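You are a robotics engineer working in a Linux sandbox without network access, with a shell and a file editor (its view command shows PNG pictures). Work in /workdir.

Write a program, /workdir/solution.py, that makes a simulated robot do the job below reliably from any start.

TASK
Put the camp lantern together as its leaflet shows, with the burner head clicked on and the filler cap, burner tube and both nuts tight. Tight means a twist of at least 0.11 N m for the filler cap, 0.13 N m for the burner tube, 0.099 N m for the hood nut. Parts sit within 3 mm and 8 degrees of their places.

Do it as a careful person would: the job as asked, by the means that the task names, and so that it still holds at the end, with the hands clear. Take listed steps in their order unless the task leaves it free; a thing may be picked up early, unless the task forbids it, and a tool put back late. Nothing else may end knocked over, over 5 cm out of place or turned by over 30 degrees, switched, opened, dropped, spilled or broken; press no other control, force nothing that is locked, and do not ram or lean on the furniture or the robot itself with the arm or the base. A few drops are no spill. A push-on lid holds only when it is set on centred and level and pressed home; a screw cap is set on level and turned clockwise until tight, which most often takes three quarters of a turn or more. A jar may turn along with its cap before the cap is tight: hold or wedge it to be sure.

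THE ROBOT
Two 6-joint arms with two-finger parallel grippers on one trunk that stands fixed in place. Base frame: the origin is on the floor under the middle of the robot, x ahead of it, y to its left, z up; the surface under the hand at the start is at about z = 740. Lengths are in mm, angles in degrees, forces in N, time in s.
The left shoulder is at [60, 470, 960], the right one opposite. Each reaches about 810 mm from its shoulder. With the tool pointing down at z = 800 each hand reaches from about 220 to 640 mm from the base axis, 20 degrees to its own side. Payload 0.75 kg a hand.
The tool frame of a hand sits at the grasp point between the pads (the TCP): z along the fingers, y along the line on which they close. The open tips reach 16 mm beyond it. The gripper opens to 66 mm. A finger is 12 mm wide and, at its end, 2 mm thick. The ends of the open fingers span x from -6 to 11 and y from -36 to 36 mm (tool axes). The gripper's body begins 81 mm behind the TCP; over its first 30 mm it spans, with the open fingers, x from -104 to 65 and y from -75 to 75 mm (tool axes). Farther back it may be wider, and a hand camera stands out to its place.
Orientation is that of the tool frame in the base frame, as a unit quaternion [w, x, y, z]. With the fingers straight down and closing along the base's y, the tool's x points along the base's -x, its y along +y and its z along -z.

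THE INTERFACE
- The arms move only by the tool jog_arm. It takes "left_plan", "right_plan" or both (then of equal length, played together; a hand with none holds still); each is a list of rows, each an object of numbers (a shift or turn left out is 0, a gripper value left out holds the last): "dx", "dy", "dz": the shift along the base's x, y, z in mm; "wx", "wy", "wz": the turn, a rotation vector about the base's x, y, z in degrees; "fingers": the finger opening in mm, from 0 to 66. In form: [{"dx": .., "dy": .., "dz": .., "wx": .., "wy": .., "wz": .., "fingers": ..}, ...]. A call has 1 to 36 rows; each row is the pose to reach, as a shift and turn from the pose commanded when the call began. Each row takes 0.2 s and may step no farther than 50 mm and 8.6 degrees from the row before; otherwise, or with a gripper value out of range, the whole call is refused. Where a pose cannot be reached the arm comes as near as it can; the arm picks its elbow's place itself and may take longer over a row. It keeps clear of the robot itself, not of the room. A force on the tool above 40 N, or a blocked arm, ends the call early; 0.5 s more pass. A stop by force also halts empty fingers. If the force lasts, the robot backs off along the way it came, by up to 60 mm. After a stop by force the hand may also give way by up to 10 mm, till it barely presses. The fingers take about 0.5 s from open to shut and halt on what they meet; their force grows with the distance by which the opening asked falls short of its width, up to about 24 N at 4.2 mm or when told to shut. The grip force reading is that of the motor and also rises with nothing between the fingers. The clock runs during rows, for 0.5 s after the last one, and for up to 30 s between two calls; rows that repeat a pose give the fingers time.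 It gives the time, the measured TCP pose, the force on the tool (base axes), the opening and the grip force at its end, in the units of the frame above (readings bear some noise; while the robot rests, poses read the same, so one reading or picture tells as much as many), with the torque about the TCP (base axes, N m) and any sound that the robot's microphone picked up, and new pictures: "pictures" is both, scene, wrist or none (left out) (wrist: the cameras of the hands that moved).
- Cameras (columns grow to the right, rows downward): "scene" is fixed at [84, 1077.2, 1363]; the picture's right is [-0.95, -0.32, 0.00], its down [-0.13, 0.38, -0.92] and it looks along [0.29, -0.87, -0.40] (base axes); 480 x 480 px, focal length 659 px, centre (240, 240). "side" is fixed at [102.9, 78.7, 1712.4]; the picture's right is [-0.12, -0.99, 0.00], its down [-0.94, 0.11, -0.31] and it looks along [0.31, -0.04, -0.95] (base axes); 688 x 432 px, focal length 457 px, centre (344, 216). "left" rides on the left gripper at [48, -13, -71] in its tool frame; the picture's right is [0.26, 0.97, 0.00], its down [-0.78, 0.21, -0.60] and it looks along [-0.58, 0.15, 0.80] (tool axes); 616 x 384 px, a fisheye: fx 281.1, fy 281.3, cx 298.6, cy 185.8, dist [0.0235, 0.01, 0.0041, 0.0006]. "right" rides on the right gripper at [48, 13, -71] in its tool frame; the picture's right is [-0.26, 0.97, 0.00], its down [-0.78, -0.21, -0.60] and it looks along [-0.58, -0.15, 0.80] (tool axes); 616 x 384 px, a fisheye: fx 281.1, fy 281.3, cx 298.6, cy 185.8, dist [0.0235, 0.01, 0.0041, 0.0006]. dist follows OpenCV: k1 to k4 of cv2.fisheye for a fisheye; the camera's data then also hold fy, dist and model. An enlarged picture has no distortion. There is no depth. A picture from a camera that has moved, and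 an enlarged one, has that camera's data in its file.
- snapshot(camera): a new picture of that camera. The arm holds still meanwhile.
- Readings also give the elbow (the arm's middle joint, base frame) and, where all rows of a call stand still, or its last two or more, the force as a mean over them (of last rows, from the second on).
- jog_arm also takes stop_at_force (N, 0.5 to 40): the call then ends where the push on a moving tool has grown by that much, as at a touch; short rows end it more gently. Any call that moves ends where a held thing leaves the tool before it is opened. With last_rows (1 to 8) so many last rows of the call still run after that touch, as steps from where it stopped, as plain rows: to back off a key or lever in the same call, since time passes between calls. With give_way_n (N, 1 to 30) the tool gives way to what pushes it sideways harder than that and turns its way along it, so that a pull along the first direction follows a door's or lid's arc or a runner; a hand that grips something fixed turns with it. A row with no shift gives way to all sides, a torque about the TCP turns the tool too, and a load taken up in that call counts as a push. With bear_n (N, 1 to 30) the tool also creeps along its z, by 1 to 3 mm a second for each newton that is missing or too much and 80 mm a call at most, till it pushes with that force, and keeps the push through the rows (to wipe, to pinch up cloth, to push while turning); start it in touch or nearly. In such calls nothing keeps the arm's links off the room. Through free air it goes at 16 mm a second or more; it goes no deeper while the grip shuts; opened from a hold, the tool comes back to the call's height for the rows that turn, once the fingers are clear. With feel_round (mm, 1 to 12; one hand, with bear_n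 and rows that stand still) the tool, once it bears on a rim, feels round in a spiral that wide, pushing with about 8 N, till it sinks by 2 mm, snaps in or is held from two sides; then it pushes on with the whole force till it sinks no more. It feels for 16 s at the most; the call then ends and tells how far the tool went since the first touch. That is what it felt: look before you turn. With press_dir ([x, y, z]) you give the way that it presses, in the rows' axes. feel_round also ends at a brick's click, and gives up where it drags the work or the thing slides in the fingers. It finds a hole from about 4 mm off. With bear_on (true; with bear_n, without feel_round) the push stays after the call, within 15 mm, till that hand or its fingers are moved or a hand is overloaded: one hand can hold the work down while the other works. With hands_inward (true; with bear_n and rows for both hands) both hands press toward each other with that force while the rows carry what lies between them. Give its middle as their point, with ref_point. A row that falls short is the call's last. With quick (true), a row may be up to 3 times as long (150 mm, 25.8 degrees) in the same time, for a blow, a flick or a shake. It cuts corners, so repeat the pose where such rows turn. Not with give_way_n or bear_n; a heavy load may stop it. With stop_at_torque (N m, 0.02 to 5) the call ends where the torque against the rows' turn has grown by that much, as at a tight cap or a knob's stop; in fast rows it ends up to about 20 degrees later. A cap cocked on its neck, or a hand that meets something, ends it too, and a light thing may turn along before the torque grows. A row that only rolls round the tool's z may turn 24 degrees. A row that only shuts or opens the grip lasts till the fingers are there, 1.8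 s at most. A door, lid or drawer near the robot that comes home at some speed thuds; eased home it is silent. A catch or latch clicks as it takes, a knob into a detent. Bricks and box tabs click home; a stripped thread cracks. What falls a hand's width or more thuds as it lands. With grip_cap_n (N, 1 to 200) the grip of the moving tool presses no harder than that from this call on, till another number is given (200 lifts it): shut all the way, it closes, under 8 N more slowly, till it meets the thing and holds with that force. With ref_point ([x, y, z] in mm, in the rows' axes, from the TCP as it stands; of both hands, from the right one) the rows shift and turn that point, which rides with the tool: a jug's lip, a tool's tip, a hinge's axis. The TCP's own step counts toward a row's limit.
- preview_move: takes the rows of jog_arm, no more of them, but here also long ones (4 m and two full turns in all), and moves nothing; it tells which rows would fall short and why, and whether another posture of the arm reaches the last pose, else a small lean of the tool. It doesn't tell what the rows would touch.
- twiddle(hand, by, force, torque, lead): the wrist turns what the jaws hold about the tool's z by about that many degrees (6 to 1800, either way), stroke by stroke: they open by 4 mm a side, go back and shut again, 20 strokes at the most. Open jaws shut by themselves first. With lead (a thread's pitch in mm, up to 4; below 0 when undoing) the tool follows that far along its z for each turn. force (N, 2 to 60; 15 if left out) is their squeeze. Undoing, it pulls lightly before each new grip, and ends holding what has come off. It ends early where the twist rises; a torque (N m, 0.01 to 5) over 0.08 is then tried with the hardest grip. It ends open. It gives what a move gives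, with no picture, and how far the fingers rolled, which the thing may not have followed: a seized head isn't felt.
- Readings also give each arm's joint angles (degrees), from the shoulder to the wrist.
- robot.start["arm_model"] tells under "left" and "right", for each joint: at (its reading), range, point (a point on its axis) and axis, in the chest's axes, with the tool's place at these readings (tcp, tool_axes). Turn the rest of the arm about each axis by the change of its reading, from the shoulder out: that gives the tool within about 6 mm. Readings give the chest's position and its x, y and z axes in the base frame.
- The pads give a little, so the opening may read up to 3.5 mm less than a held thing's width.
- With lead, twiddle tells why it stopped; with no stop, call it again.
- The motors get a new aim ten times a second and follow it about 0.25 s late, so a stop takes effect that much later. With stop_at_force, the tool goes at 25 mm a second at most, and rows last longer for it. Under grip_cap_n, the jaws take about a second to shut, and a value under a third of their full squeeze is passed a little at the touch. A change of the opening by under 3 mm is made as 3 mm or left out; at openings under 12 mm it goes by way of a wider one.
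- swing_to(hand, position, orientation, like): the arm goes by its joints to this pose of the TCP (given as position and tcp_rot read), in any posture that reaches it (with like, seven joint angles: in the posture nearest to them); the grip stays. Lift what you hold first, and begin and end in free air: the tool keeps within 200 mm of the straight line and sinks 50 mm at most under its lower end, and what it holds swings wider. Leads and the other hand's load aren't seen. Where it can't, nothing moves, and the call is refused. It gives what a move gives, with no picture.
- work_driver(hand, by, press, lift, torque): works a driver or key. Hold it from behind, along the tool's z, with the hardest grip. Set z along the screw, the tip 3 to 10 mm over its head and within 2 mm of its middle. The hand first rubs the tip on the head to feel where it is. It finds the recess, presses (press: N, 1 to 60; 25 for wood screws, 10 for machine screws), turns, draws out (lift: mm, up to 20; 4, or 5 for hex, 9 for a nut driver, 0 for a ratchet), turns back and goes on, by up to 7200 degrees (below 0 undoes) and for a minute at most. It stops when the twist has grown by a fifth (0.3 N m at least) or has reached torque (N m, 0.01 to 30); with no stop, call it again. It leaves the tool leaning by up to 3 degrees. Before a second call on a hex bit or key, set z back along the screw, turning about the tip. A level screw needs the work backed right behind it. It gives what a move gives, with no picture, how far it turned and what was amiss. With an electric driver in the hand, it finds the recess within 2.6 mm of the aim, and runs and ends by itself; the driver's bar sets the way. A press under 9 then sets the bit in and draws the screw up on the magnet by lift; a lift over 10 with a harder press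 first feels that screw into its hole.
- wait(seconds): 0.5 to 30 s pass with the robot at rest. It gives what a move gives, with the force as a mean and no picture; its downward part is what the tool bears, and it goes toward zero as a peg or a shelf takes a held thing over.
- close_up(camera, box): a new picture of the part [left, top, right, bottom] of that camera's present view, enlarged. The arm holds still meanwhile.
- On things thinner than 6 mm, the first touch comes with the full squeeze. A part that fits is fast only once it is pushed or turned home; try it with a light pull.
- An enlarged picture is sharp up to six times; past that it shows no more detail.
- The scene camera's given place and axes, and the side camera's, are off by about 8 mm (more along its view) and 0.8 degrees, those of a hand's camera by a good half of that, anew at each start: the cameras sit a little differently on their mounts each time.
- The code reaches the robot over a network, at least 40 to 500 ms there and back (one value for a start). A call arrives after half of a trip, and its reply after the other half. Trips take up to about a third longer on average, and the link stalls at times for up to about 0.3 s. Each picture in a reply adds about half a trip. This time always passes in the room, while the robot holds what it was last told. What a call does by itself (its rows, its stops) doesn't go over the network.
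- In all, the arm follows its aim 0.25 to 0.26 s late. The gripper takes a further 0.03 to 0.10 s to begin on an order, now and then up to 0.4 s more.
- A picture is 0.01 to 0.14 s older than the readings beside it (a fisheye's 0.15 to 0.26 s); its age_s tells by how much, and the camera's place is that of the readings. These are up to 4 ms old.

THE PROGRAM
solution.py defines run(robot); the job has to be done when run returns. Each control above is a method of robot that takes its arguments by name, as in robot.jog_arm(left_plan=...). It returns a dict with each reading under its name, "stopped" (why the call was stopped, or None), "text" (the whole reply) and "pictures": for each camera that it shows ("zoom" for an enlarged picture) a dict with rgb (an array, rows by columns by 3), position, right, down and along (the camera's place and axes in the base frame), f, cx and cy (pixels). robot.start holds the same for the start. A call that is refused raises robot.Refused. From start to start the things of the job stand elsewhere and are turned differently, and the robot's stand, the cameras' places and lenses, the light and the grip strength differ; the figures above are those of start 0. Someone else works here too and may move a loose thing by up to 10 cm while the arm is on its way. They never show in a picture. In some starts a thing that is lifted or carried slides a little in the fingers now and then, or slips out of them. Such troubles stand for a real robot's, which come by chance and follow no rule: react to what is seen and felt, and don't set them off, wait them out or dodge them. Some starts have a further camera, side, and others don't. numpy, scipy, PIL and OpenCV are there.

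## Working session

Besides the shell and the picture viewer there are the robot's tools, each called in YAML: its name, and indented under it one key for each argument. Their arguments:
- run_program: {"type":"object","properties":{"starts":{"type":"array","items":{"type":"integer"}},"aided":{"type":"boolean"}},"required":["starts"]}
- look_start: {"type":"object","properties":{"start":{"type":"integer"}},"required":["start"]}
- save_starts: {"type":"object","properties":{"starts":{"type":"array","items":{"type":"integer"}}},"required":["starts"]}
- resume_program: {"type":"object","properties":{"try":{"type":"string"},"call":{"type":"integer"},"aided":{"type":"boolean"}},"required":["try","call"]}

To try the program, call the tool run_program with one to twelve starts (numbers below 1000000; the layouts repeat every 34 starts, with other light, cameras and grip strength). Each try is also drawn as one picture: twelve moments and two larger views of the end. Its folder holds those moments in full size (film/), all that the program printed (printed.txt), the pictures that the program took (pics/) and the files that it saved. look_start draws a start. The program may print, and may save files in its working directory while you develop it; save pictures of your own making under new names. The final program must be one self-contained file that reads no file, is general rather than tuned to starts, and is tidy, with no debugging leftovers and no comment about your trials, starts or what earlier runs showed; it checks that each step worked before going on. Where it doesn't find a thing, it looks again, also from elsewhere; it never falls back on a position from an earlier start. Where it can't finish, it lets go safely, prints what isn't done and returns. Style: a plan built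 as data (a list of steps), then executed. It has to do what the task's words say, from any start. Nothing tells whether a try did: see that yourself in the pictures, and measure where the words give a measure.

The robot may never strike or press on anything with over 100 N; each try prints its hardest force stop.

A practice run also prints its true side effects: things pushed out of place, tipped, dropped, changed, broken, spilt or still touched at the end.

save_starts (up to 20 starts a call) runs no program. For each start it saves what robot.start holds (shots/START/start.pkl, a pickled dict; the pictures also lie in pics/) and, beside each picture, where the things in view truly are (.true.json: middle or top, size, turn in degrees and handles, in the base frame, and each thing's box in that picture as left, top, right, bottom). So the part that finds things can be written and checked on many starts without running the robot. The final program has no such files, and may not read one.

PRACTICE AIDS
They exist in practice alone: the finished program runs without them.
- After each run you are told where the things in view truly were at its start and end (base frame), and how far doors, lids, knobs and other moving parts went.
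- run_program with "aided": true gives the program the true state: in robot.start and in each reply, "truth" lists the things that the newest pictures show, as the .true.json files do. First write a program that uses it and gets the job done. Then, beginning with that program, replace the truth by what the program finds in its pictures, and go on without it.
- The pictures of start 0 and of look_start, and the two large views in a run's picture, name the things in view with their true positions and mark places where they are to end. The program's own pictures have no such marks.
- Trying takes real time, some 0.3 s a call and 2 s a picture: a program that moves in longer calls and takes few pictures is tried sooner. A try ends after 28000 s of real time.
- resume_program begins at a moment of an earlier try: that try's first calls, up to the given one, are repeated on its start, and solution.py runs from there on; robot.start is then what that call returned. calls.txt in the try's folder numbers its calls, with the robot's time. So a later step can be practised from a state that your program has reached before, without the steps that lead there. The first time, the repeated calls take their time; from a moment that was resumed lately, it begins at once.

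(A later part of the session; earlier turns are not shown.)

```bash
cd /workdir; cat src/i_build.py; cat dev/debug.py
```

```text
# ------------------------------------------------------ putting it together

# Offsets at which a part that stands on a rim is tried, in turn.
SEEK = [radius * spin("z", 360 * k / count)[:2, 0]
        for radius, count in ((0, 1), (1.2, 6), (2.3, 8)) for k in range(count)]


class Assembly(Bench):
    """The steps of the job.  Each goes on from the state that it finds."""

    def holder(self, name):
        return next((hand for hand in self.hands if hand.holds == name), None)

    def place_of(self, name):
        return (self.scene.at("tank") @ self.scene.seat(name))[:2, 3]

    def fetch(self, name):
        """Takes a part in a grip in which it can be set on."""
        if self.holder(name) or name in self.scene.built:
            return
        choice = best_grip(self.scene, self.hands, name)
        if not choice:
            self.bring_near(name)
            choice = best_grip(self.scene, self.hands, name)
        if not choice:
            raise Trouble(f"no hand can take the {name} to its seat")
        self.take(choice[0], name, choice[1])

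    def feed(self, hand, name, gate):
        """Lowers the held part through a narrow place, feeling round if it stands on the rim."""
        place, through = self.place_of(name), gate - PARTS[name].depth
        if self.sink(hand, place, through):
            return True
        return any(self.lower(hand, place + offset, gate - 5.5) <= through
                   for offset in np.repeat(SEEK, 2, 0))

    def set_on(self, name):
        """Brings the held part over its seat and down onto it."""
        scene, part, hand = self.scene, PARTS[name], self.holder(name)
        if name in scene.built:
            return
        _, seat = max(ways_to_seat(scene, hand, name, inv(hand.held)), key=lambda way: way[0])

        def tool(height):
            return scene.at("tank") @ pose((0, 0, height - seat[2, 3])) @ seat @ inv(hand.held)

        self.travel(hand, tool(hover_of(name)))
        self.see_again(hand, "tank", 12)
        self.see_load(hand)
        hand.snapped = False
        for gate in part.gates:
            hand.line(tool(gate + 11), 6)
            self.look(hand, "tank", 3)
            hand.line(tool(gate + 5), 3)
            if not self.feed(hand, name, gate) and not part.clicks:
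                raise Trouble(f"the {name} does not go in")
        rest = seat[2, 3] + (part.thread.travel if part.thread else 0)
        if self.height(hand) > rest + 10:
            hand.line(tool(rest + 4), 3, loaded=True)
        self.sink(hand, self.place_of(name), rest - 3)
        if part.clicks:
            self.click(hand, name)
        scene.built[name] = pose((0, 0, rest - seat[2, 3])) @ seat

    def click(self, hand, name):
        """Presses the held part down, harder and harder, till it is heard to snap home."""
        for force in (12, 16, 20, 24, 28, 32):
            if not hand.snapped:
                self.lower(hand, self.place_of(name), self.height(hand) - force / hand.STIFFNESS)
        if not hand.snapped:
            raise Trouble(f"the {name} does not click on")

    def turning_hand(self, name):
        """The hand that holds a part on the tank; it takes hold of it if none does."""
        if not self.holder(name):
            scene, grip = self.scene, grip_pose(name, 0, 0)
            _, seat, hand = max(((*way, hand) for hand in self.hands
                                 for way in ways_to_seat(scene, hand, name, grip)),
                                key=lambda way: way[0])
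            scene.built[name] = pose((0, 0, scene.built[name][2, 3] - seat[2, 3])) @ seat
            self.reach_for(hand, name, grip)
            hand.holds, hand.held = name, inv(grip)
        return self.holder(name)

    def regrip(self, hand, name, heading, by_sight):
        """Opens the fingers, turns them back to a heading and takes hold of the part again."""
        scene = self.scene

        def target():
            foot = upright(scene.at(name)[:3, 3], yaw_of(scene.at("tank")))
            return foot @ grip_pose(name, heading, 0)

        hand.grip(opening(name, 10))
        hand.holds = None
        hand.roll(hand.angles(target())[5] - hand.q[5])
        if by_sight:
            self.see_again(hand, "tank", 6)
        hand.alight(target(), TIPS)
        self.close_on(hand, name)
        hand.holds, hand.held = name, inv(hand.tool) @ scene.at(name)

    def screw(self, name):
        """Turns a part that is set on, stroke by stroke, till it is tight."""
        scene, thread, hand = self.scene, PARTS[name].thread, self.turning_hand(name)
        first = 90 * np.sign(heading_of(inv(scene.at("tank")) @ hand.tool)) + thread.stroke
        turned, unseen, seated = 0, np.inf, False
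        while turned < 1.5 * thread.turn:
            by_sight = seated or unseen > 80
            self.regrip(hand, name, first, by_sight)
            before = hand.q[5]
            if seated and self.tighten(hand, thread):
                scene.built[name] = scene.seat(name)
                return
            seated = not seated and not hand.roll(2 * thread.stroke, 1, stop_at_torque=0.08)
            turn = max(hand.q[5] - before, 10)
            turned, unseen = turned + turn, turn + (0 if by_sight else unseen)
            scene.built[name][2, 3] = max(scene.built[name][2, 3] - thread.travel * turn / thread.turn,
                                          PARTS[name].seat[2])
            self.trace(hand, name, turned)
        raise Trouble(f"the {name} does not get tight")

    def tighten(self, hand, thread):
        """Turns a seated part on in small steps; tells whether it then resists enough."""
        twists = [0, 0, 0]
        while len(twists) < 10 and np.mean(twists[-3:]) < thread.tight + 0.1:
            hand.roll(5, 6)
            twists.append(hand.twist())
            self.trace(hand, hand.holds, 0)
        return np.mean(twists[-3:]) > thread.tight + 0.04

    def trace(self, *a):
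        pass

    def see_seat(self, hand, name):
        """Measures how a part sits on the tank; gives the fit of its pose there."""
        scene, at = self.scene, self.scene.built[name]
        if not self.look(hand, "tank", 8, swing=10, unsure=name):
            raise Lost("tank")
        view = self.close_view(hand, name, apply(scene.at(name), skin_of(name)), 9)
        others = [scene.placed(n) for n in scene.names(name)]
        doubt = spread(0.6, 0.6, 4, 1.5, 1.5, 2 if PARTS[name].keyed else 0.1)
        found = fit(view, shape_of(name), scene.at(name), doubt, 6, others, middle_of(name))
        self.note("seat " + name, view, shape_of(name), others, found)
        found.at = inv(scene.at("tank")) @ found.at
        return found

    def check(self, name):
        """Lets go of a part and makes sure by sight that it sits where it belongs."""
        scene, hand = self.scene, self.holder(name)
        if hand:
            self.let_go(hand, name, 8)
        else:
            hand = self.left
        found = self.see_seat(hand, name)
        off = found.at[:3, 3] - scene.seat(name)[:3, 3]
        if found.share < 0.4 or norm(off[:2]) > 2.8 or abs(off[2]) > 2 or tilt_of(found.at) > 5:
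            raise Trouble(f"the {name} does not sit in its place")
        if PARTS[name].keyed:
            scene.built[name] = flat(found.at, PARTS[name].seat[2])
        if name == "tube":
            scene.built["frame"] = flat(self.see_seat(hand, "frame").at, PARTS["frame"].seat[2])

    def recover(self, trouble):
        """Gets the hands free again and finds what is lost."""
        scene = self.scene
        for hand in self.hands:
            if not hand.resting:
                name = hand.holds
                if name in scene.built or name and hand.gap < PARTS[name].width - 4:
                    hand.holds = None
                if not hand.holds:
                    hand.grip(min(hand.gap + 10, 66))
                self.lift(hand, 40, 8)
        if isinstance(trouble, Lost):
            name = "block" if trouble.args[0] in scene.pegged else trouble.args[0]
            scene.loose.pop(name, None)
            self.find([name])

    def withdraw(self):
        for hand in self.hands:
            self.rest(hand)


# ---------------------------------------------------------------- the plan

PUT_ON = (Assembly.fetch, Assembly.set_on, Assembly.check)
SCREW_ON = (Assembly.fetch, Assembly.set_on, Assembly.screw, Assembly.check)

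# What each step does, its actions, and the thing that they are done to.
PLAN = [
    ("find the parts", (Assembly.survey,)),
    ("slide the tank within reach", (Assembly.slide_tank,)),
    ("screw on the filler cap", SCREW_ON, "cap"),
    ("put in the pump plunger", PUT_ON, "plunger"),
    ("put on the collar", PUT_ON, "collar"),
    ("put on the frame", PUT_ON, "frame"),
    ("screw on the burner tube", SCREW_ON, "tube"),
    ("click on the burner head", PUT_ON, "head"),
    ("put on the mantle", PUT_ON, "mantle"),
    ("put on the globe", PUT_ON, "globe"),
    ("put on the hood", PUT_ON, "hood"),
    ("screw on the first nut", SCREW_ON, "nut 1"),
    ("screw on the second nut", SCREW_ON, "nut 2"),
]


def carry_out(job, title, actions, *thing):
    """Does one step, with up to three more tries; tells whether it is done."""
    trouble = None
    for _ in range(4):
        try:
            if trouble:
                job.recover(trouble)
            for action in actions:
                action(job, *thing)
            return True
        except (Trouble, job.robot.Refused) as error:
            trouble = error
            print(f"{title}: {error}")
    return False


def run(robot):
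    job = Assembly(robot)
    for k, step in enumerate(PLAN):
        if not carry_out(job, *step):
            print("Not done: " + "; ".join(title for title, *_ in PLAN[k:]))
            break
    job.withdraw()


# ---- dev only
import pickle as _pk, time as _tm, traceback as _tb
np.set_printoptions(suppress=True,linewidth=220,precision=2)
_LOG=open('out.txt','w'); _N=[0,0,0.0]; _FITS=[]
def log(*a): print(f'[{_N[0]} {_N[2]:.0f}s]',*a,file=_LOG,flush=True)
class Rec:
    def __init__(s,r): s.r=r; s.start=r.start; s.Refused=r.Refused
    def __getattr__(s,n):
        def f(**k):
            _N[0]+=1
            try: out=getattr(s.r,n)(**k)
            except s.Refused as e: log('REFUSED',n,e); raise
            _N[2]=out.get('time',_N[2])
            if out.get('stopped'): log('stopped',n,out['stopped'])
            if 'heard' in (out.get('text') or ''): log('SOUND',[l for l in out['text'].split('\n') if 'heard' in l],[k for k in out if not k.startswith(('left','right','chest'))])
            open('replies.txt','a').write(f"--- {_N[0]} {n} { {a:(b if not a.endswith('plan') else len(b)) for a,b in k.items()} }\n{out.get('text')}\n")
            return out
        return f
def keep(tag,view,**k):
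    """saves a picture with its camera for offline work"""
    d=dict(tag=tag,call=_N[0],png=cv2.imencode('.png',view.rgb)[1],f=view.f,centre=view.centre,dist=view.dist,at=view.at,tool=getattr(view,'tool',None),**k)
    _pk.dump(d,open('views.pkl','ab'))
def _note(self,tag,view,solids,others,found):
    t=Placed(solids,found.at); x,_,_=view.visible_edges(t,others,7.0); im=view.rgb.copy()
    for u in view.project(x): cv2.circle(im,(int(u[0]*8),int(u[1]*8)),7,(255,0,255),-1,cv2.LINE_AA,3)
    cv2.imwrite(f"v{_N[0]:04d}_{tag.replace(' ','_')}.jpg",im[::-1,::-1,::-1])
    st=getattr(found,'step',None)
    log('look',tag,'share %.2f n %d'%(found.share,found.count),'at',found.at[:3,3],'%.1f'%yaw_of(found.at),'step',st if st is not None else '')
    keep(tag,view,found=found.at,share=found.share,gap=[h.gap for h in self.hands if norm(h.tool[:3,3]-view.tool[:3,3])<9][0],built=dict(self.scene.built),pegged=dict(self.scene.pegged),hands=[(h.q,h.offsets,h.holds,h.held) for h in self.hands])
Bench.note=_note
def _wrap(cls,name,after=None):
    old=getattr(cls,name)
    def f(self,*a,**k):
        r=old(self,*a,**k); after(self,r,*a,**k); return r
    setattr(cls,name,f)
_wrap(Hand,'find_fingers',lambda s,r:log('fingers',s.side,s.measured,s.mount[:3,3]))
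_wrap(Hand,'learn',lambda s,r,f:log('   offsets',s.side,s.offsets,'at',r[:3,3]))
_wrap(Arm,'alight',lambda s,r,T,*a,**k:log('alight',*np.round(s.error(T,TIPS),1)))
_wrap(Hand,'grip',lambda s,r,g,**k:log('grip',g,'->',s.gap,s.reply[s.side+'_grip_force']))
_wrap(Bench,'see_load',lambda s,r,h:log('held',h.holds,apply(h.held,(0,0,PARTS[h.holds].tips)),h.held[:3,2]*57.3))
def save(job,tag):
    st=dict(scene=job.scene.__dict__,hands=[{k:v for k,v in h.__dict__.items() if k not in('robot','links','reply')}|{'links':h.links.__dict__} for h in job.hands],N=list(_N))
    _pk.dump(st,open(f'ck_{tag}.pkl','wb')); log('CHECKPOINT',tag)
def restore(cls,robot,blob):
    import base64,zlib
    st=_pk.loads(zlib.decompress(base64.b64decode(blob)));job=cls.__new__(cls);job.robot=robot;job.scene=Scene();job.scene.__dict__=st['scene'];job.hands=[]
    for d in st['hands']:
        h=Hand.__new__(Hand);h.__dict__.update(d);h.links=Links.__new__(Links);h.links.__dict__=d['links'];h.robot=robot;h.reply={};job.hands.append(h)
    job.left,job.right=job.hands;_N[:]=st['N'];return job
def state(job,h,tag=''):
    at=inv(job.scene.at('tank'))@h.tool@(h.held if h.held is not None else np.eye(4))
    log(tag,'foot',at[:3,3],'tilt',at[:2,2]*57.3,'yaw %.1f'%yaw_of(at),'F',h.force,'T',h.torque,'gap',h.gap,'lag',h.aim-h.q)
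def shot(job,h,tag,r=45):
    v=h.zoom(apply(h.tool,np.array(box((-r,r),(-r,r),(16,)))*.7)); cv2.imwrite(f"v{_N[0]:04d}_{tag}.jpg",v.rgb[::-1,::-1,::-1])
def rel(job,h,tag=''):
    """pose of the load on the tank, by sight alone"""
    sc=job.scene; name=h.holds; names=job.group('tank')
    pts=np.vstack([apply(sc.at('tank'),skin_of('tank')),apply(h.tool@h.held,skin_of(name))])
    v=h.zoom(pts)
    sol=[Placed(shape_of(n),sc.on('tank',n)) for n in names]
    t=fit(v,sol,sc.at('tank'),spread(4,4,3,1,1,3),6,h.load(),(0,0,60))
    axes=np.kron(np.eye(2),v.tool[:3,:3])
    p=fit(v,shape_of(name),v.tool@h.held,axes@spread(1.2,.4,2,1.5,2,1)@axes.T,4,(),(0,0,PARTS[name].tips))
    r=inv(t.at)@p.at
    log(tag,'SIGHT foot',r[:3,3],'tilt',r[:2,2]*57.3,'shares %.2f %.2f'%(t.share,p.share),'tank moved',change(sc.at('tank'),t.at,(0,0,60)),'slip',change(h.held,inv(v.tool)@p.at)[:3])
    im=v.rgb.copy()
    for th,o in((Placed(sol,t.at),h.load()),(Placed(shape_of(name),p.at),[])):
        for u in v.project(v.visible_edges(th,o,7.0)[0]): cv2.circle(im,(int(u[0]*8),int(u[1]*8)),7,(255,0,255),-1,cv2.LINE_AA,3)
    cv2.imwrite(f"v{_N[0]:04d}_rel.jpg",im[::-1,::-1,::-1])
    return r
def truth(job,h,*names):
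    r=job.robot.snapshot(camera=h.side)
    log('TRUTH',[(t['name'][-6:],t['centre'],t.get('yaw')) for t in r.get('truth',[]) if any(n in t['name'] for n in names)])
def extra(r): log('  ',[l for l in r['text'].split('\n') if not l.startswith(('left_','right_','chest','time'))],r['stopped'])
def _lower(s,r,h,place,z):
    p=h.tool@h.held; log('   to %.1f -> %.1f'%(z,r),np.round(p[:2,3]-place,1),'tilt',np.round(p[:2,2]*57.3,1),'Fz',h.force[2])
_wrap(Bench,'lower',_lower)
_wrap(Assembly,'see_seat',lambda s,r,h,n:log('SEAT',n,r.at[:3,3]-s.scene.seat(n)[:3,3],'tilt',r.at[:2,2]*57.3,'yaw %.1f'%yaw_of(r.at),'share %.2f'%r.share))
SHORT={'cap':'er cap','nut 1':'nut','nut 2':'nut','tank':'n tank'}
def _trace(s,h,name,turned):
    log('turned %.0f twist %.2f lag %.2f Fz %.1f'%(turned,h.twist(),h.aim[5]-h.q[5],h.force[2]),'tips',apply(inv(s.scene.at('tank'))@h.tool,(0,0,16.2))-s.scene.built[name][:3,3])
Assembly.trace=_trace
_fa=Arm.find_aim
def _find_aim(s,*a):
    t,b=s.tracked,s.aim.copy(); _fa(s,*a)
    if not t and len(a[2])==6: log('   untracked aim off',s.aim-b,'sag',s.sag)
Arm.find_aim=_find_aim
_carry=carry_out
def carry_out(job,title,actions,*thing):
    log('=========',title); save(job,(thing or (title.split()[0],))[0].replace(' ',''))
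    return _carry(job,title,actions,*thing)
_rec=Assembly.recover
def _recover(s,t):
    log('TROUBLE',repr(t),'|',' < '.join(f.name for f in _tb.extract_tb(t.__traceback__)[::-1] if f.name!='f'))
    for h in s.hands:
        if not h.resting:
            log('   ',h.side,h.holds,'gap',h.gap,'at',h.tool[:3,3]); cv2.imwrite(f"v{_N[0]:04d}_trouble.jpg",h.snapshot().rgb[::-1,::-1,::-1])
    _rec(s,t)
Assembly.recover=_recover
_wrap(Bench,'move',lambda s,r,n,h,g,at:log('MOVED',n,h.side,at[:2,3]))
_take=Bench.take
def _take2(s,h,n,g): log('take',n,h.side,'lean %.0f'%(180-tilt_of(g)),'at',s.scene.at(n)[:2,3]); _take(s,h,n,g)
Bench.take=_take2
_run=run
def run(robot):
    robot=Rec(robot)
    try:
        if 'BLOB' not in globals(): return _run(robot)
        job=restore(Assembly,robot,BLOB)
        for step in PLAN[FIRST:LAST]:
            if not carry_out(job,*step): break
        job.withdraw()
    except Exception: log(_tb.format_exc()); print(_tb.format_exc()[-200:])
    finally: log('END')
```

```bash
cd /workdir; cat src/g_scene.py src/f_search.py; cat dev/q.sh dev/o.sh dev/build.sh
```

```text
# ------------------------------------------------------- room for the hands

SWINGS = {"tank": 180, "block": 10, "frame": 90, "hood": 90}     # of the things that aren't round


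@lru_cache(None)
def skin_of(name):
    points = Placed(shape_of(name)).skin()
    return points[np.unique(np.round(points / 3), axis=0, return_index=True)[1]]


@lru_cache(None)
def bulk(side, gap):
    """The hand as convex solids: two finger tips, two fingers, and its body."""
    middle = box((11.5, -9), (1, 10), (0,))
    tips = box((8.3, -2.1), (0, 2), (16.3,)) + middle
    rest = middle + box((21, -24), (6, 25), (-40,)) + box((29, -29), (6, 28), (-55, -81))
    y = -13 if side == "left" else 13
    body = [box((-32, 32), (-75, 75), (-81, -111)), box((-104, -32), (-32, 32), (-85, -140)),
            box((40, 66), (y - 14, y + 14), (-66, -111)), box((-45, 45), (-45, 45), (-111, -230))]
    return [Hull(c, plain=True) for c in both_fingers(tips, gap) + both_fingers(rest, gap) + body]


def gap_to(hull, points):
    return (points @ hull.planes[:, :3].T + hull.planes[:, 3]).max(1).min(initial=99)


class Scene:
    """Where the things stand, and which of them are on the tank."""

    def __init__(self):
        self.loose, self.built, self.back = {}, {}, np.inf
        self.pegged = {name: pose(at) for name, at in ON_BLOCK.items()}

    def on(self, base, name):
        return np.eye(4) if name == base else {**self.built, **self.pegged}[name]

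    def at(self, name):
        base = "tank" if name in self.built else "block" if name in self.pegged else name
        return self.loose[base] @ self.on(base, name)

    def seat(self, name):
        """The place on the tank where a part belongs."""
        part = PARTS[name]
        return (flat(self.built["frame"], 0) if part.framed else np.eye(4)) @ pose(part.seat)

    def put(self, name, at):
        if name in self.built:
            self.built[name] = inv(self.loose["tank"]) @ at
        elif name in self.pegged:
            self.pegged[name] = inv(self.loose["block"]) @ at
        else:
            self.loose[name] = at

    def remove(self, name):
        for places in self.loose, self.built, self.pegged:
            places.pop(name, None)

    def names(self, *without):
        pegged = self.pegged if "block" in self.loose else ()
        return [name for name in [*self.loose, *self.built, *pegged] if name not in without]

    def placed(self, name):
        return Placed(shape_of(name), self.at(name))

    def points(self, *without):
        return np.vstack([apply(self.at(name), skin_of(name)) for name in self.names(*without)])

    def clearance(self, side, tool, gap, points, load=None):
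        """How far the hand and its load keep from the points, the table and the back."""
        near = apply(inv(tool), points[norm(points - apply(tool, (0, 0, -70))) < 190])
        hulls, least = bulk(side, round(gap)) + ([load] if load else []), 40.0
        for k, hull in enumerate(hulls):
            x, _, z = apply(tool, hull.corners).T
            gap = min(gap_to(hull, near), z.min() - TABLE, (self.back + 0.5 * (z - TABLE) - x).min())
            least = min(least, gap + (9 if k < 2 else 0))
        return least


def grip_pose(name, heading, lean):
    """The tool's pose in a part's own frame."""
    tool = pointing((0, 0, 0), heading, lean)
    tool[:3, 3] = -apply(tool, (3.1 * lean / 50, 0, 16.2 - 3 * lean / 50))
    tool[2, 3] += PARTS[name].tips - apply(tool, (8.1, 0, 16.2))[2]
    return tool


def opening(name, by=16):
    return min(PARTS[name].width + by, 66)


def hover_of(name):
    """The height on the tank from which a part comes straight down onto its seat."""
    return max(PARTS[name].gates[0], 92 * (PARTS[name].seat[1] == 0)) + 22


def headings(name):
    across = PARTS[name].across
    return np.arange(0, 360, 10) if across is None else np.r_[across, np.add(across, 180)]


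def merit(scene, hand, tools, gap, points, own=None):
    """How well a hand fits at all of these poses; below 0 it does not."""
    angles = [hand.angles(tool) for tool in tools]
    room = min(hand.links.room(q) for q in angles)
    if room < 0:
        return room - 50
    clear = min(scene.clearance(hand.side, tool, gap, points) for tool in tools)
    if own is not None:
        clear = min(clear, *(gap_to(hull, own) + 4 for hull in bulk(hand.side, round(gap))[2:]))
    if clear < 3:
        return clear - 3
    return 10 + min(clear, 16) + 0.6 * min(room, 12) - abs(angles[0][3]) / 20 - abs(angles[0][5]) / 90


def ways_to_take(scene, hand, name):
    """(merit, heading, lean) of every grip that the hand can take on a part."""
    at, points = scene.at(name), scene.points(name)
    for lean in np.arange(0, PARTS[name].lean + 1, 10):
        for heading in headings(name):
            grip = grip_pose(name, heading, lean)
            tools = [at @ grip, at @ grip @ pose((0, 0, -20)), at @ grip @ pose((0, 0, -40)),
                     pose((0, 0, 35)) @ at @ grip]
            value = merit(scene, hand, tools, opening(name), points, apply(inv(grip), skin_of(name)))
            if value > 0:
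                yield value - 0.12 * lean, heading, lean


def ways_to_seat(scene, hand, name, grip):
    """(merit, pose on the tank) for the ways in which a part in this grip can be set on."""
    part, tank, points = PARTS[name], scene.at("tank"), scene.points(name)
    rises = np.linspace(0, hover_of(name) - part.seat[2], 3)
    yaws = (0, 180) if part.keyed else range(0, 360, 10)
    for yaw in np.array([-90, 90]) - heading_of(grip) if part.thread else yaws:
        seat = scene.seat(name) @ pose(turn=(0, 0, yaw))
        tools = [pose((0, 0, z)) @ tank @ seat @ grip for z in rises]
        value = merit(scene, hand, tools, opening(name, 8), points)
        if part.thread:
            value -= 2 * max(abs(hand.angles(tools[0])[5]) + part.thread.stroke - 160, 0)
        yield value, seat


def best_grip(scene, hands, name):
    """The hand, and its grip, that can both take a part and set it on; else None."""
    best, part = (0, None), PARTS[name]
    for hand in hands:
        known = {}
        for value, heading, lean in ways_to_take(scene, hand, name):
            key, grip = (lean, heading * part.keyed), grip_pose(name, heading, lean)
            if key not in known:
                known[key] = max(v for v, _ in ways_to_seat(scene, hand, name, grip))
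            if known[key] > 0 and value + known[key] > best[0]:
                best = value + known[key], (hand, grip)
    return best[1]


# -------------------------------------------------------- a way for the tank

FRONT, LEFT = 225.0, 315.0      # nothing is put nearer to the robot, or farther left


class Floor:
    """A grid over the part of the table where the things lie."""

    def __init__(self):
        self.xy = np.stack(np.meshgrid(np.arange(250, 700, 5.0), np.arange(-290, 320, 5.0)), -1)

    def distance(self, points, shift=(0, 0)):
        """From each cell to the nearest of these points."""
        return cKDTree(points[:, :2]).query(self.xy + shift)[0] if len(points) else self.xy[..., 0]

    def tank_room(self, points, yaws):
        knobs = [self.distance(points, spin("z", yaw)[:2, 0] * -63) - 14 for yaw in yaws]
        return np.min([self.distance(points) - 59, *knobs], 0)

    def ways(self, start, toll):
        """The cost of the cheapest way to each cell, and the cell before it on that way."""
        index = np.arange(toll.size).reshape(toll.shape)[2:-2, 2:-2].ravel()
        steps = [(a, b) for a in range(-2, 3) for b in range(-2, 3) if np.gcd(a, b) == 1]
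        ends = np.concatenate([index + a * toll.shape[1] + b for a, b in steps])
        begins = np.tile(index, len(steps))
        length = np.repeat([5 * np.hypot(*step) for step in steps], len(index))
        graph = coo_matrix((length * (toll.flat[begins] + toll.flat[ends]) / 2, (begins, ends)),
                           (toll.size,) * 2)
        return csgraph.dijkstra(graph, indices=norm(self.xy - start).argmin(),
                                return_predecessors=True)


def tank_way(scene, left, right):
    """The way along which to slide the tank, its yaw at the end, and the parts in that way."""
    floor, tank, plans = Floor(), scene.at("tank"), []
    movable = scene.names("tank", "block", *ON_BLOCK)
    for yaw in (-20.0, -55.0):
        yaws = np.linspace(yaw_of(tank), yaw, 3)
        points = scene.points("tank", *movable)
        fixed, last = floor.tank_room(points, yaws[:2]), floor.tank_room(points, yaws)
        rooms = {n: floor.tank_room(apply(scene.at(n), skin_of(n)), yaws) for n in movable}
        toll = 0.3 + np.maximum(18 - fixed, 0) ** 2 / 100 + 100 * (fixed < 0)
        toll += sum(np.clip(16 - room, 0, 10) / 12 for room in rooms.values())
        cost, before = floor.ways(tank[:2, 3], toll)
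        port = spin("z", yaw)[:2, 1] * PORT
        far = np.max([norm(floor.xy + s * port - left.links.shoulder[:2]) for s in (-1, 1)], 0)
        other = norm(floor.xy - right.links.shoulder[:2])
        cost = (cost.reshape(toll.shape) + 2 * abs(yaw - yaw_of(tank))
                + 2 * np.maximum(far - 520, 0) + 40 * np.maximum(far - 555, 0)
                + 2 * np.clip(other - 570, 0, 150) + 20 * np.maximum(15 - last, 0)
                + 1000 * ((floor.xy[..., 0] < FRONT + 60) | (floor.xy[..., 1] > LEFT - 60))
                + sum(4 * np.clip(35 - room, 0, 25) for room in rooms.values())
                + sum(4 * np.maximum(125 - norm(floor.xy - scene.at(n)[:2, 3]), 0)
                      for n in ("tube", "head", "nut 1", "nut 2")))
        cells = [cost.argmin()]
        while before[cells[-1]] >= 0:
            cells.append(before[cells[-1]])
        blocking = [n for n, room in rooms.items() if room.flat[cells[0]] < 15
                    or room.flat[cells].min() < min(7, room.flat[cells[-1]] - 3)]
        plans.append((cost.min(), floor.xy.reshape(-1, 2)[cells[::-1]], yaw, blocking))
    return min(plans, key=lambda plan: plan[0])[1:]


def free_spots(scene, hands, name, way=()):
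    """Places near these hands where a part can be put aside, the best first."""
    floor, radius = Floor(), norm(skin_of(name)[:, :2]).max()
    room = floor.distance(scene.points(name)) - radius
    if len(way):
        room = np.minimum(room, floor.distance(np.array(way)) - radius - 72)
    worth = 3 * np.minimum(room, 60) - 0.1 * norm(floor.xy - scene.at(name)[:2, 3])
    for hand in hands:
        worth -= np.maximum(abs(norm(floor.xy - hand.links.shoulder[:2]) - 430) - 40, 0)
    worth[(room < 15) | (floor.xy[..., 0] < FRONT + radius + 10)
          | (floor.xy[..., 1] > LEFT - radius)] = -np.inf
    for _ in range(8):
        k = np.unravel_index(worth.argmax(), worth.shape)
        if np.isfinite(worth[k]):
            yield np.array([*floor.xy[k], TABLE])
        worth[norm(floor.xy - floor.xy[k]) < 35] = -np.inf


def ways_to_move(scene, hand, name, spots):
    """(grip, new pose) for carrying a part to each of the spots that the hand can serve."""
    takes = sorted(ways_to_take(scene, hand, name), reverse=True)
    takes = list({(lean, heading * (name in SWINGS)): (value, heading, lean)
                  for value, heading, lean in takes[::-1]}.values())
    points = scene.points(name)
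    for spot in spots:
        ways = []
        for value, heading, lean in sorted(takes, reverse=True)[:8]:
            grip = grip_pose(name, heading, lean)
            for at in (upright(spot, yaw) for yaw in range(0, 360, 20)):
                tools = [pose((0, 0, z)) @ at @ grip for z in (0, 35)]
                fits = merit(scene, hand, tools, opening(name), points)
                ways += [(value + fits, grip, at)] if fits > 14 else []
        if ways:
            yield max(ways, key=lambda way: way[0])[1:]


# ------------------------------------------------------ searching the table

# Tints against the table's (log brightness, red to green, blue to green), and their range.
GREEN = (-0.7, -0.67, 0.02), (0.4, 0.15, 0.15)
GREY = (-0.15, -0.15, 0.3), (0.4, 0.09, 0.1)
BLACK = (-0.7, -0.2, 0.42), (0.5, 0.1, 0.14)
BRASS = (-0.3, 0.1, -0.85), (0.9, 0.2, 0.35)
WHITE = (0.35, -0.17, 0.33), (0.3, 0.09, 0.1)
SHADE = (-0.9, -0.03, 0.06), (0.3, 0.1, 0.15)
HAZE = (0.08, -0.14, 0.22), (0.25, 0.08, 0.08)

# The height and radius of each thing's patch as seen from above, and its tint.
LOOKS = {"tank": (45, 54, GREEN), "hood": (3, 47, GREEN), "frame": (4, 42, GREY),
         "collar": (24, 25, SHADE), "mantle": (15, 12, WHITE), "globe": (34, 30, HAZE),
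         "cap": (11, 12, BRASS), "tube": (12, 9, BRASS), "head": (7, 12, BLACK),
         "plunger": (44, 9, BLACK), "nut": (16, 8, GREY)}


class Chart:
    """A wide picture laid out on a level plane."""

    CELL = 2.5
    XY = np.stack(np.meshgrid(np.arange(170, 820, CELL), np.arange(-460, 480, CELL)), -1)

    def __init__(self, view, height):
        points = np.dstack([self.XY, np.full(self.XY.shape[:2], height)])
        pixels = view.project(points)
        self.seen = view.holds(pixels) & (norm((pixels - view.centre) / view.f) < 1.08)
        for screen in view.screens:
            self.seen[self.seen] = ~screen.hides(points[self.seen], view.eye)
        logs = view.colours(pixels, np.log(view.rgb.astype(np.float32) + 6))
        r, g, b = np.moveaxis(logs, -1, 0)
        self.tints = np.dstack([(r + g + b) / 3, r - g, b - g])
        self.wood = self.seen & (r - b > 0.3) & (r - g > 0.05) & (g > 3.8)
        self.tints -= np.median(self.tints[self.wood], 0) if self.wood.any() else 0

    def mean(self, values, inner, outer):
        n = int(outer / self.CELL) + 1
        far = np.hypot(*np.mgrid[-n:n + 1, -n:n + 1]) * self.CELL
        ring = ((far >= inner) & (far < outer)).astype(np.float32)
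        return cv2.filter2D((values * self.seen).astype(np.float32), -1, ring / ring.sum(),
                            borderType=cv2.BORDER_CONSTANT)

    def patches(self, radius, colour):
        """How much each place looks like a round patch of this colour on wood."""
        like = np.exp(-0.5 * (((self.tints - colour[0]) / colour[1]) ** 2).sum(-1))
        ring = radius + 6, 1.3 * radius + 14
        bare = self.mean(self.wood * (1 - like), *ring) / (self.mean(1, *ring) + 0.1)
        return self.mean(like, 0, radius) * bare


def candidates(view, name, taken=(), count=3):
    """The likeliest poses of a thing in a wide picture, away from the taken circles."""
    def patches(kind, foot):
        height, radius, colour = LOOKS[kind]
        return Chart(view, TABLE + foot + height).patches(radius, colour)

    if name == "block":
        parts = [(patches(kind_of(part), at[2]), at) for part, at in ON_BLOCK.items()]
        yaws, radius = np.arange(-180, 180, 5), 65
        scores = [np.mean([np.roll(score, np.rint(-spin("z", yaw) @ at / Chart.CELL)[:2].astype(int),
                                   (1, 0)) for score, at in parts], 0) for yaw in yaws]
    else:
        yaws, radius, scores = [0], LOOKS[kind_of(name)][1], [patches(kind_of(name), 0)]
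    score, best, found = np.max(scores, 0), np.argmax(scores, 0), []
    for centre, size in taken:
        score[norm(Chart.XY - centre[:2]) < size + radius - 14] = 0
    while len(found) < count and score.max() > 0.1:
        k = np.unravel_index(score.argmax(), score.shape)
        found.append(upright((*Chart.XY[k], TABLE), yaws[best[k]]))
        score[norm(Chart.XY - Chart.XY[k]) < radius + 10] = 0
    return found
#!/bin/bash
# q.sh run from [width] : compact log without routine lines
/workdir/dev/o.sh $1 "$2" ${3:-130} | grep -v -e 'grip [0-9]' -e 'look tank' -e 'look block' -e CHECKP -e 'look held' -e 'look seat' -e '^ *[~^]*$' -e '^ File' | sed "s/TRUTH//; s/\.0,/,/g; s/\.0\]/]/g; s/^\[\([0-9]*\) [0-9]*s\]/\1/"
#!/bin/bash
# o.sh run [from-pattern]: compact log
sed -n "/${2:-.}/,\$p" /workdir/runs/$1*/out.txt | grep -v -e offsets -e settle | sed 's/  */ /g; s/\[ /[/g; s/ \]/]/g' | cut -c1-${3:-170}
#!/bin/bash
# build.sh [extra files]: src/*.py (+ extras) -> solution.py
cd /workdir; cat src/*.py "$@" > solution.py; python3 -m py_compile solution.py && wc -l solution.py
```

```bash
cd /workdir; cat src/b_vision.py; dev/build.sh dev/debug.py; wc -l solution.py
```

```text
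# ------------------------------------------------------------------ shapes

class Lathe:
    """A turned solid.  Its outline of (r, z) runs with the solid on the left;
    a third value of 0 marks a corner that shows no line of its own."""

    def __init__(self, outline, at=(0, 0), sides=True):
        self.rz = np.array([p[:2] for p in outline], float)
        self.sharp = np.array([len(p) < 3 and p[0] > 0 for p in outline])
        self.at = np.array([*at, 0.0])
        self.sides = sides
        run = unit(np.diff(self.rz, axis=0))
        self.normal = np.c_[run[:, 1], -run[:, 0]]

    def edges(self, eye, step):
        """Points, tangents and outward normals of the lines seen from eye."""
        eye = eye - self.at
        far, toward = np.hypot(eye[0], eye[1]) + 1e-9, np.arctan2(eye[1], eye[0])
        (r, z), (nr, nz) = self.rz.T, self.normal.T
        closed = np.allclose(self.rz[0], self.rz[-1])
        found = []
        for j in range(len(r) - closed):
            if r[j] <= 0:
                continue
            beside = [k % len(nr) for k in (j - 1, j) if closed or 0 <= k < len(nr)]
            a = np.linspace(0, 2 * np.pi, max(12, int(2 * np.pi * r[j] / step)), False)
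            facing = sum(nr[k] * (far * np.cos(a) - r[j]) + nz[k] * (eye[2] - z[j]) > 0
                         for k in beside)
            a = toward + a[facing >= 1 if self.sharp[j] else facing == len(beside) - 1]
            c, s, one = np.cos(a), np.sin(a), np.ones(len(a))
            n = unit(self.normal[beside].sum(0))
            if self.sharp[j] or len(beside) == 2:
                found.append(np.c_[r[j] * c, r[j] * s, z[j] * one, -s, c, 0 * one,
                                   n[0] * c, n[0] * s, n[1] * one])
        for k in np.flatnonzero((nr > 0.05) & self.sides):
            cos = (r[k] - nz[k] * (eye[2] - z[k]) / nr[k]) / far
            count = int(round(norm(self.rz[k + 1] - self.rz[k]) / step))
            if abs(cos) >= 1 or count == 0:
                continue
            t = (np.arange(count)[:, None] + 0.5) / count
            rr, zz = (self.rz[k] + t * (self.rz[k + 1] - self.rz[k])).T
            for a in (toward + np.arccos(cos), toward - np.arccos(cos)):
                c, s = np.cos(a), np.sin(a)
                rest = [-nz[k] * c, -nz[k] * s, nr[k], nr[k] * c, nr[k] * s, nz[k]]
                found.append(np.c_[rr * c, rr * s, zz, np.tile(rest, (count, 1))])
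        found = np.vstack(found + [np.zeros((0, 9))])
        found[:, :3] += self.at
        return found

    def skin(self):
        """Points all over the surface."""
        rings = [a + t * (b - a) for a, b in zip(self.rz, self.rz[1:])
                 for t in np.linspace(0, 1, int(norm(b - a) / 6) + 1, False)]
        return self.at + [(r * np.cos(a), r * np.sin(a), z) for r, z in [*rings, self.rz[-1]]
                          for a in np.linspace(0, 2 * np.pi, int(r) + 3, False)]

    def hides(self, points, eye):
        """Whether the solid lies between each point and the eye."""
        p, d = points - self.at, eye - points
        (r, z), (nr, nz) = self.rz.T, self.normal.T
        level = nr * r[:-1] + nz * z[:-1]
        u, v = level - nz * p[:, 2:], -nz * d[:, 2:]
        a = nr ** 2 * (d[:, :2] ** 2).sum(1)[:, None] - v * v
        b = nr ** 2 * (p[:, :2] * d[:, :2]).sum(1)[:, None] - u * v
        c = nr ** 2 * (p[:, :2] ** 2).sum(1)[:, None] - u * u
        square = b * b - a * c
        a = np.where(abs(a) < 1e-9, 1e-9, a)
        hit = np.zeros(len(p), bool)
        for sign in (-1, 1):
            t = (-b + sign * np.sqrt(np.maximum(square, 0))) / a
            radius = np.hypot(p[:, :1] + t * d[:, :1], p[:, 1:2] + t * d[:, 1:2])
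            dr, dz = radius - r[:-1], p[:, 2:] + t * d[:, 2:] - z[:-1]
            along = (nr * dz - nz * dr) / norm(np.diff(self.rz, axis=0))
            hit |= ((t > 0) & (t < 1) & (along >= 0) & (along <= 1)
                    & (abs(nr * dr + nz * dz) < 0.01)).any(1)
        return hit


class Lines:
    """Straight lines on a surface that faces the given way."""

    def __init__(self, ends, normal=(0, 0, 1)):
        self.ends = np.array(ends, float).reshape(-1, 2, 3)
        self.normals = np.broadcast_to(np.array(normal, float), (len(self.ends), 3))

    def edges(self, eye, step):
        found = [np.zeros((0, 9))]
        for (a, b), n in zip(self.ends, self.normals):
            count = int(round(norm(b - a) / step))
            t = (np.arange(count)[:, None] + 0.5) / max(count, 1)
            found.append(np.c_[a + t * (b - a), np.tile([*unit(b - a), *n], (count, 1))])
        return np.vstack(found)

    def skin(self):
        return self.edges(None, 5.0)[:, :3]

    def hides(self, points, eye):
        return np.zeros(len(points), bool)


class Hull(Lines):
    """The convex solid round some corners; a plain one shows no lines."""

    def __init__(self, corners, plain=False):
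        hull = ConvexHull(corners)
        self.planes, self.corners = hull.equations, hull.points[hull.vertices]
        ends, normals = [], []
        for i, others in enumerate([] if plain else hull.neighbors):
            for k, j in enumerate(others):
                if i < j and self.planes[i, :3] @ self.planes[j, :3] < 0.9:
                    ends.append(hull.points[np.delete(hull.simplices[i], k)])
                    normals.append(unit(self.planes[i, :3] + self.planes[j, :3]))
        super().__init__(ends, np.reshape(normals, (-1, 3)))

    def hides(self, points, eye):
        height = points @ self.planes[:, :3].T + self.planes[:, 3]
        rate = (eye - points) @ self.planes[:, :3].T + 1e-12
        t = -height / rate
        return (np.where(rate < 0, t, 0).max(1).clip(0)
                < np.where(rate > 0, t, 1).min(1).clip(None, 1))


class Placed:
    """Some solids at a pose, as one solid; a clear one hides nothing."""

    def __init__(self, solids, at=np.eye(4), lines=True, clear=False):
        self.solids, self.at, self.lines, self.clear = solids, at, lines, clear

    def outlines(self, eye, step):
        """The edges of each simple solid in it."""
        eye, found = apply(inv(self.at), eye), []
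        for solid in self.solids if self.lines else []:
            found += (solid.outlines(eye, step) if isinstance(solid, Placed)
                      else [solid.edges(eye, step)])
        return [np.c_[apply(self.at, e[:, :3]), e[:, 3:6] @ self.at[:3, :3].T,
                      e[:, 6:] @ self.at[:3, :3].T] for e in found]

    def skin(self):
        return apply(self.at, np.vstack([solid.skin() for solid in self.solids]))

    def hides(self, points, eye):
        back = inv(self.at)
        points, eye = apply(back, points), apply(back, eye)
        hidden = np.zeros(len(points), bool)
        for solid in [] if self.clear else self.solids:
            hidden[~hidden] = solid.hides(points[~hidden], eye)
        return hidden


def box(x, y, z):
    return [(a, b, c) for a in x for b in y for c in z]


# ---------------------------------------------------------------- pictures

def camera_pose(data):
    T = np.eye(4)
    T[:3, :3] = Rotation.from_matrix(
        np.c_[data["right"], data["down"], data["along"]]).as_matrix()
    T[:3, 3] = data["position"]
    return T


class Picture:
    """A picture, its lens, its camera's pose and the solids that ride with it."""

    PAD = 40

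    def __init__(self, data, at, screens=()):
        self.maps = {}
        self.rgb = np.asarray(data["rgb"])
        self.image = np.sqrt(self.rgb.astype(np.float32) + 8) * 16
        self.f = np.array([data["f"], data.get("fy", data["f"])], float)
        self.centre = np.array([data["cx"], data["cy"]], float) - 0.5
        self.dist = data.get("dist")
        self.at, self.eye, self.screens = at, at[:3, 3], list(screens)
        self.size = np.array(self.rgb.shape[1::-1])

    def by_blueness(self):
        """The same picture with glass standing out from wood."""
        other = copy.copy(self)
        r, g, b = np.moveaxis(cv2.GaussianBlur(self.rgb.astype(np.float32), (0, 0), 0.8), -1, 0)
        other.maps = {}
        other.image = np.dstack([500 * (b - r) / (b + r + 30), 4 * np.sqrt(g + 8)])
        return other

    def project(self, points):
        p = apply(inv(self.at), points)
        if self.dist is None:
            return self.centre + self.f * p[..., :2] / np.maximum(p[..., 2:], 1.0)
        off = np.maximum(norm(p[..., :2]), 1e-9)
        a = np.arctan2(off, p[..., 2])
        bent = a * np.polyval([*self.dist[::-1], 1.0], a * a)
        return self.centre + self.f * p[..., :2] * (bent / off)[..., None]

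    def holds(self, pixels, margin=3):
        return ((pixels > margin) & (pixels < self.size - 1 - margin)).all(-1)

    def shows(self, points):
        """The share of these points that are in the picture and not behind the fingers."""
        seen = self.holds(self.project(points))
        for screen in self.screens:
            seen &= ~screen.hides(points, self.eye)
        return seen.mean()

    def scale(self, point):
        """Pixels per mm at a point."""
        return norm(self.project(point + self.at[:3, 0]) - self.project(point))

    def colours(self, pixels, image=None):
        grid = np.asarray(pixels, np.float32).reshape(len(pixels), -1, 2)
        return cv2.remap(self.image if image is None else image, grid, None, cv2.INTER_LINEAR,
                         borderMode=cv2.BORDER_REPLICATE).reshape(*np.shape(pixels)[:-1], -1)

    def visible_edges(self, thing, others=(), spacing=5.0):
        """The points and tangents of a placed thing's lines that this picture shows,
        and weights that give its small features their due."""
        lines = thing.outlines(self.eye, spacing / self.scale(thing.at[:3, 3]))
        e = np.vstack([np.c_[line, np.full(len(line), k)] for k, line in enumerate(lines)])
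        e = e[self.holds(self.project(e[:, :3]))]
        for solid in [thing, *others, *self.screens]:
            clear = e[:, :3] + 0.12 * e[:, 6:9] + 0.6 * unit(self.eye - e[:, :3])
            e = e[~solid.hides(clear, self.eye)]
        owner = e[:, 9].astype(int)
        weights = np.bincount(owner).clip(25)[owner] ** -0.5
        return e[:, :3], e[:, 3:6], weights / max(weights.sum(), 1e-9)

    def across(self, points, tangents):
        """The pixels of points on lines, and the unit normals of these lines there."""
        pixels = self.project(points)
        run = unit(self.project(points + 0.05 * tangents) - pixels)
        return pixels, np.c_[-run[:, 1], run[:, 0]]

    def steps(self, pixels, normals, reach, stride=1.0):
        """How strongly the colour changes across a line, at offsets along each normal."""
        offsets = np.arange(-reach - 1, reach + 2) * stride
        grid = (pixels[:, None, None] + offsets[:, None, None] * normals[:, None, None]
                + np.array([-2, -1, 0, 1, 2.0])[:, None] * (normals[:, None, None, ::-1] * (1, -1)))
        line = self.colours(grid).mean(2)
        return norm(line[:, 2:] - line[:, :-2])

    def edge_maps(self, k):
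        """For twelve directions, where the picture, k times smaller, has such an edge."""
        if k not in self.maps:
            small = cv2.resize(self.image, None, fx=1 / k, fy=1 / k, interpolation=cv2.INTER_AREA)
            small = cv2.GaussianBlur(small, (0, 0), 0.7)
            gx, gy = (cv2.Sobel(small, cv2.CV_32F, a, 1 - a) / 4 for a in (1, 0))
            self.maps[k] = []
            for a in np.arange(12, dtype=np.float32) * np.pi / 12:
                c, s = np.cos(a), np.sin(a)
                g = np.maximum(norm(c * gx + s * gy) - 1.5 * norm(c * gy - s * gx), 0)
                self.maps[k].append(np.pad(cv2.GaussianBlur(g / (g + 14), (0, 0), 0.9), self.PAD))
        return self.maps[k]


# ---------------------------------------------------------- fitting shapes

def shifted(picture, thing, doubt, search, others=()):
    """The pose within search mm of a placed thing's at which its lines match best,
    and how well they do."""
    points, tangents, weights = picture.visible_edges(thing, others, 7.0)
    if len(points) < 8:
        return 0.0, thing.at
    middle = points.mean(0)
    reach = search * picture.scale(middle)
    k = max(1, round(reach / 24))
    r, maps = int(reach / k) + 1, picture.edge_maps(k)
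    pixels, normals = picture.across(points, tangents)
    ways = np.round(np.arctan2(normals[:, 1], normals[:, 0]) / np.pi * 12).astype(int) % 12
    cells = np.round((pixels + 0.5) / k - 0.5).astype(int) + Picture.PAD
    score = sum(weight * maps[way][y - r:y + r + 1, x - r:x + r + 1]
                for weight, way, (x, y) in zip(weights, ways, cells))
    shift = (np.array(np.unravel_index(score.argmax(), score.shape))[::-1] - r) * k
    J = (picture.project(middle + 0.01 * np.eye(3)) - picture.project(middle)).T / 0.01
    gain = doubt[:3, :3] @ J.T
    return score.max(), pose(gain @ np.linalg.solve(J @ gain + 1e-3 * np.eye(2), shift)) @ thing.at


def nearest_edges(picture, pixels, normals, reach):
    """For each point of a line: the offset of the likeliest edge, and its weight."""
    r = int(np.ceil(reach)) + 1
    g = picture.steps(pixels, normals, r)
    peak = (g[:, 1:-1] >= g[:, :-2]) & (g[:, 1:-1] > g[:, 2:])
    firm = g[:, 1:-1] ** 2 / (g[:, 1:-1] ** 2 + 10.0 ** 2)
    score = peak * firm * np.exp(-0.5 * (np.arange(1 - r, r) / (0.7 * reach)) ** 2)
    best, rows = score.argmax(1), np.arange(len(g))
    a, b, c = (g[rows, best + i] for i in range(3))
    offset = best + 1 - r + (0.5 * (a - c) / np.minimum(a - 2 * b + c, -1e-6)).clip(-0.5, 0.5)
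    return offset, firm[rows, best] * peak[rows, best]


def spread(*deviations):
    """The covariance of independent errors: shifts along x, y, z and turns round them."""
    return np.diag(np.square(deviations, dtype=float))


def change(before, after, pivot=(0, 0, 0)):
    """The shift of a thing's pivot and its turn between two poses."""
    return np.r_[apply(after, pivot) - apply(before, pivot), turn_of(after @ inv(before))]


def changed(at, by, pivot=(0, 0, 0)):
    centre = apply(at, pivot)
    return pose(centre + by[:3], by[3:]) @ pose(-centre) @ at


class Fit:
    """A fitted pose, its covariance, and the share of the lines in view that lie on edges."""

    def __init__(self, at, doubt, share=0.0, count=0):
        self.at, self.doubt, self.share, self.count = at, doubt, share, count


def refine(view, solids, at, guess, doubt, others, pivot):
    """Moves the solids from a pose till their lines lie on the picture's edges."""
    stiff = np.linalg.inv(doubt)
    for stage, reach in enumerate((9, 7, 6, 5, 4, 3, 3, 2.5, 2.5, 2.5)):
        if stage in (0, 3, 7):
            x, t, due = view.visible_edges(Placed(solids, at), others)
            x, t = apply(inv(at), x), t @ at[:3, :3]
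        if len(x) < 12:
            return Fit(at, doubt)
        points = apply(at, x)
        pixels, normals = view.across(points, t @ at[:3, :3].T)
        offset, firm = nearest_edges(view, pixels, normals, reach)
        pull = np.stack([((view.project(points + 0.01 * a) - pixels) * normals).sum(1)
                         for a in np.eye(3)], 1) / 0.01
        J = np.c_[pull, np.radians(np.cross(points - apply(at, pivot), pull))]
        weight = firm * due * min(len(x), 40) / ((0.35 * reach) ** 2 + (0.15 * norm(pull)) ** 2)
        off, move = change(guess, at, pivot), np.zeros(6)
        for _ in range(4):
            w = weight / (1 + ((offset - J @ move) / (0.35 * reach)) ** 2)
            left = np.linalg.inv(J.T * w @ J + stiff)
            move = left @ (J.T * w @ offset - stiff @ off)
        at = changed(at, move, pivot)
    return Fit(at, left, due @ (firm * (abs(offset - J @ move) < 1.7)), len(x))


def fit(view, solids, guess, doubt, search, others=(), pivot=(0, 0, 0), yaws=()):
    """The pose of the solids that matches a picture best.  doubt is the covariance of the
    guess at the pivot; the search goes so many mm to all sides, and through these yaws."""
    def likeliest(poses, reach, count):
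        starts = [shifted(view, Placed(solids, at), doubt, reach, others) for at in poses]
        return [at for _, at in sorted(starts, key=lambda start: -start[0])[:count]]

    def best(starts):
        return max((refine(view, solids, at, guess, doubt, others, pivot) for at in starts),
                   key=lambda f: f.share)

    def turned(at, angles):
        return [at @ pose(turn=(0, 0, angle)) for angle in angles]

    def staggered(poses, by):
        return [pose(d * by * ray) @ at for d in depths for at in poses]

    ray = unit(apply(guess, pivot) - view.eye)
    vague = (ray @ np.linalg.inv(doubt[:3, :3]) @ ray) ** -0.5
    depths = np.arange(-2.4, 2.5, 1.2 if vague > 2 else 2.4) if vague > 0.8 else [0]
    starts = likeliest(turned(guess, yaws), search, 2) if len(yaws) > 1 else [guess]
    found = best(likeliest(staggered(starts, vague), search, 3))
    for _ in range(3):
        starts, before = [found.at], found.share
        if len(yaws):
            starts += likeliest(turned(found.at, (-6, -4, -2, 2, 4, 6)), 1.5, 2)
        if len(yaws) and np.ptp(yaws) > 180:
            starts += likeliest(turned(found.at, range(174, 187, 2)), 1.5, 2)
        if vague > 2 and found.share < 0.75:
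            starts += likeliest(staggered([found.at], vague / 2), 8, 2)
        found = best(starts)
        if found.share < before + 0.03:
            break
    return found
1858 solution.py
1858 solution.py
```

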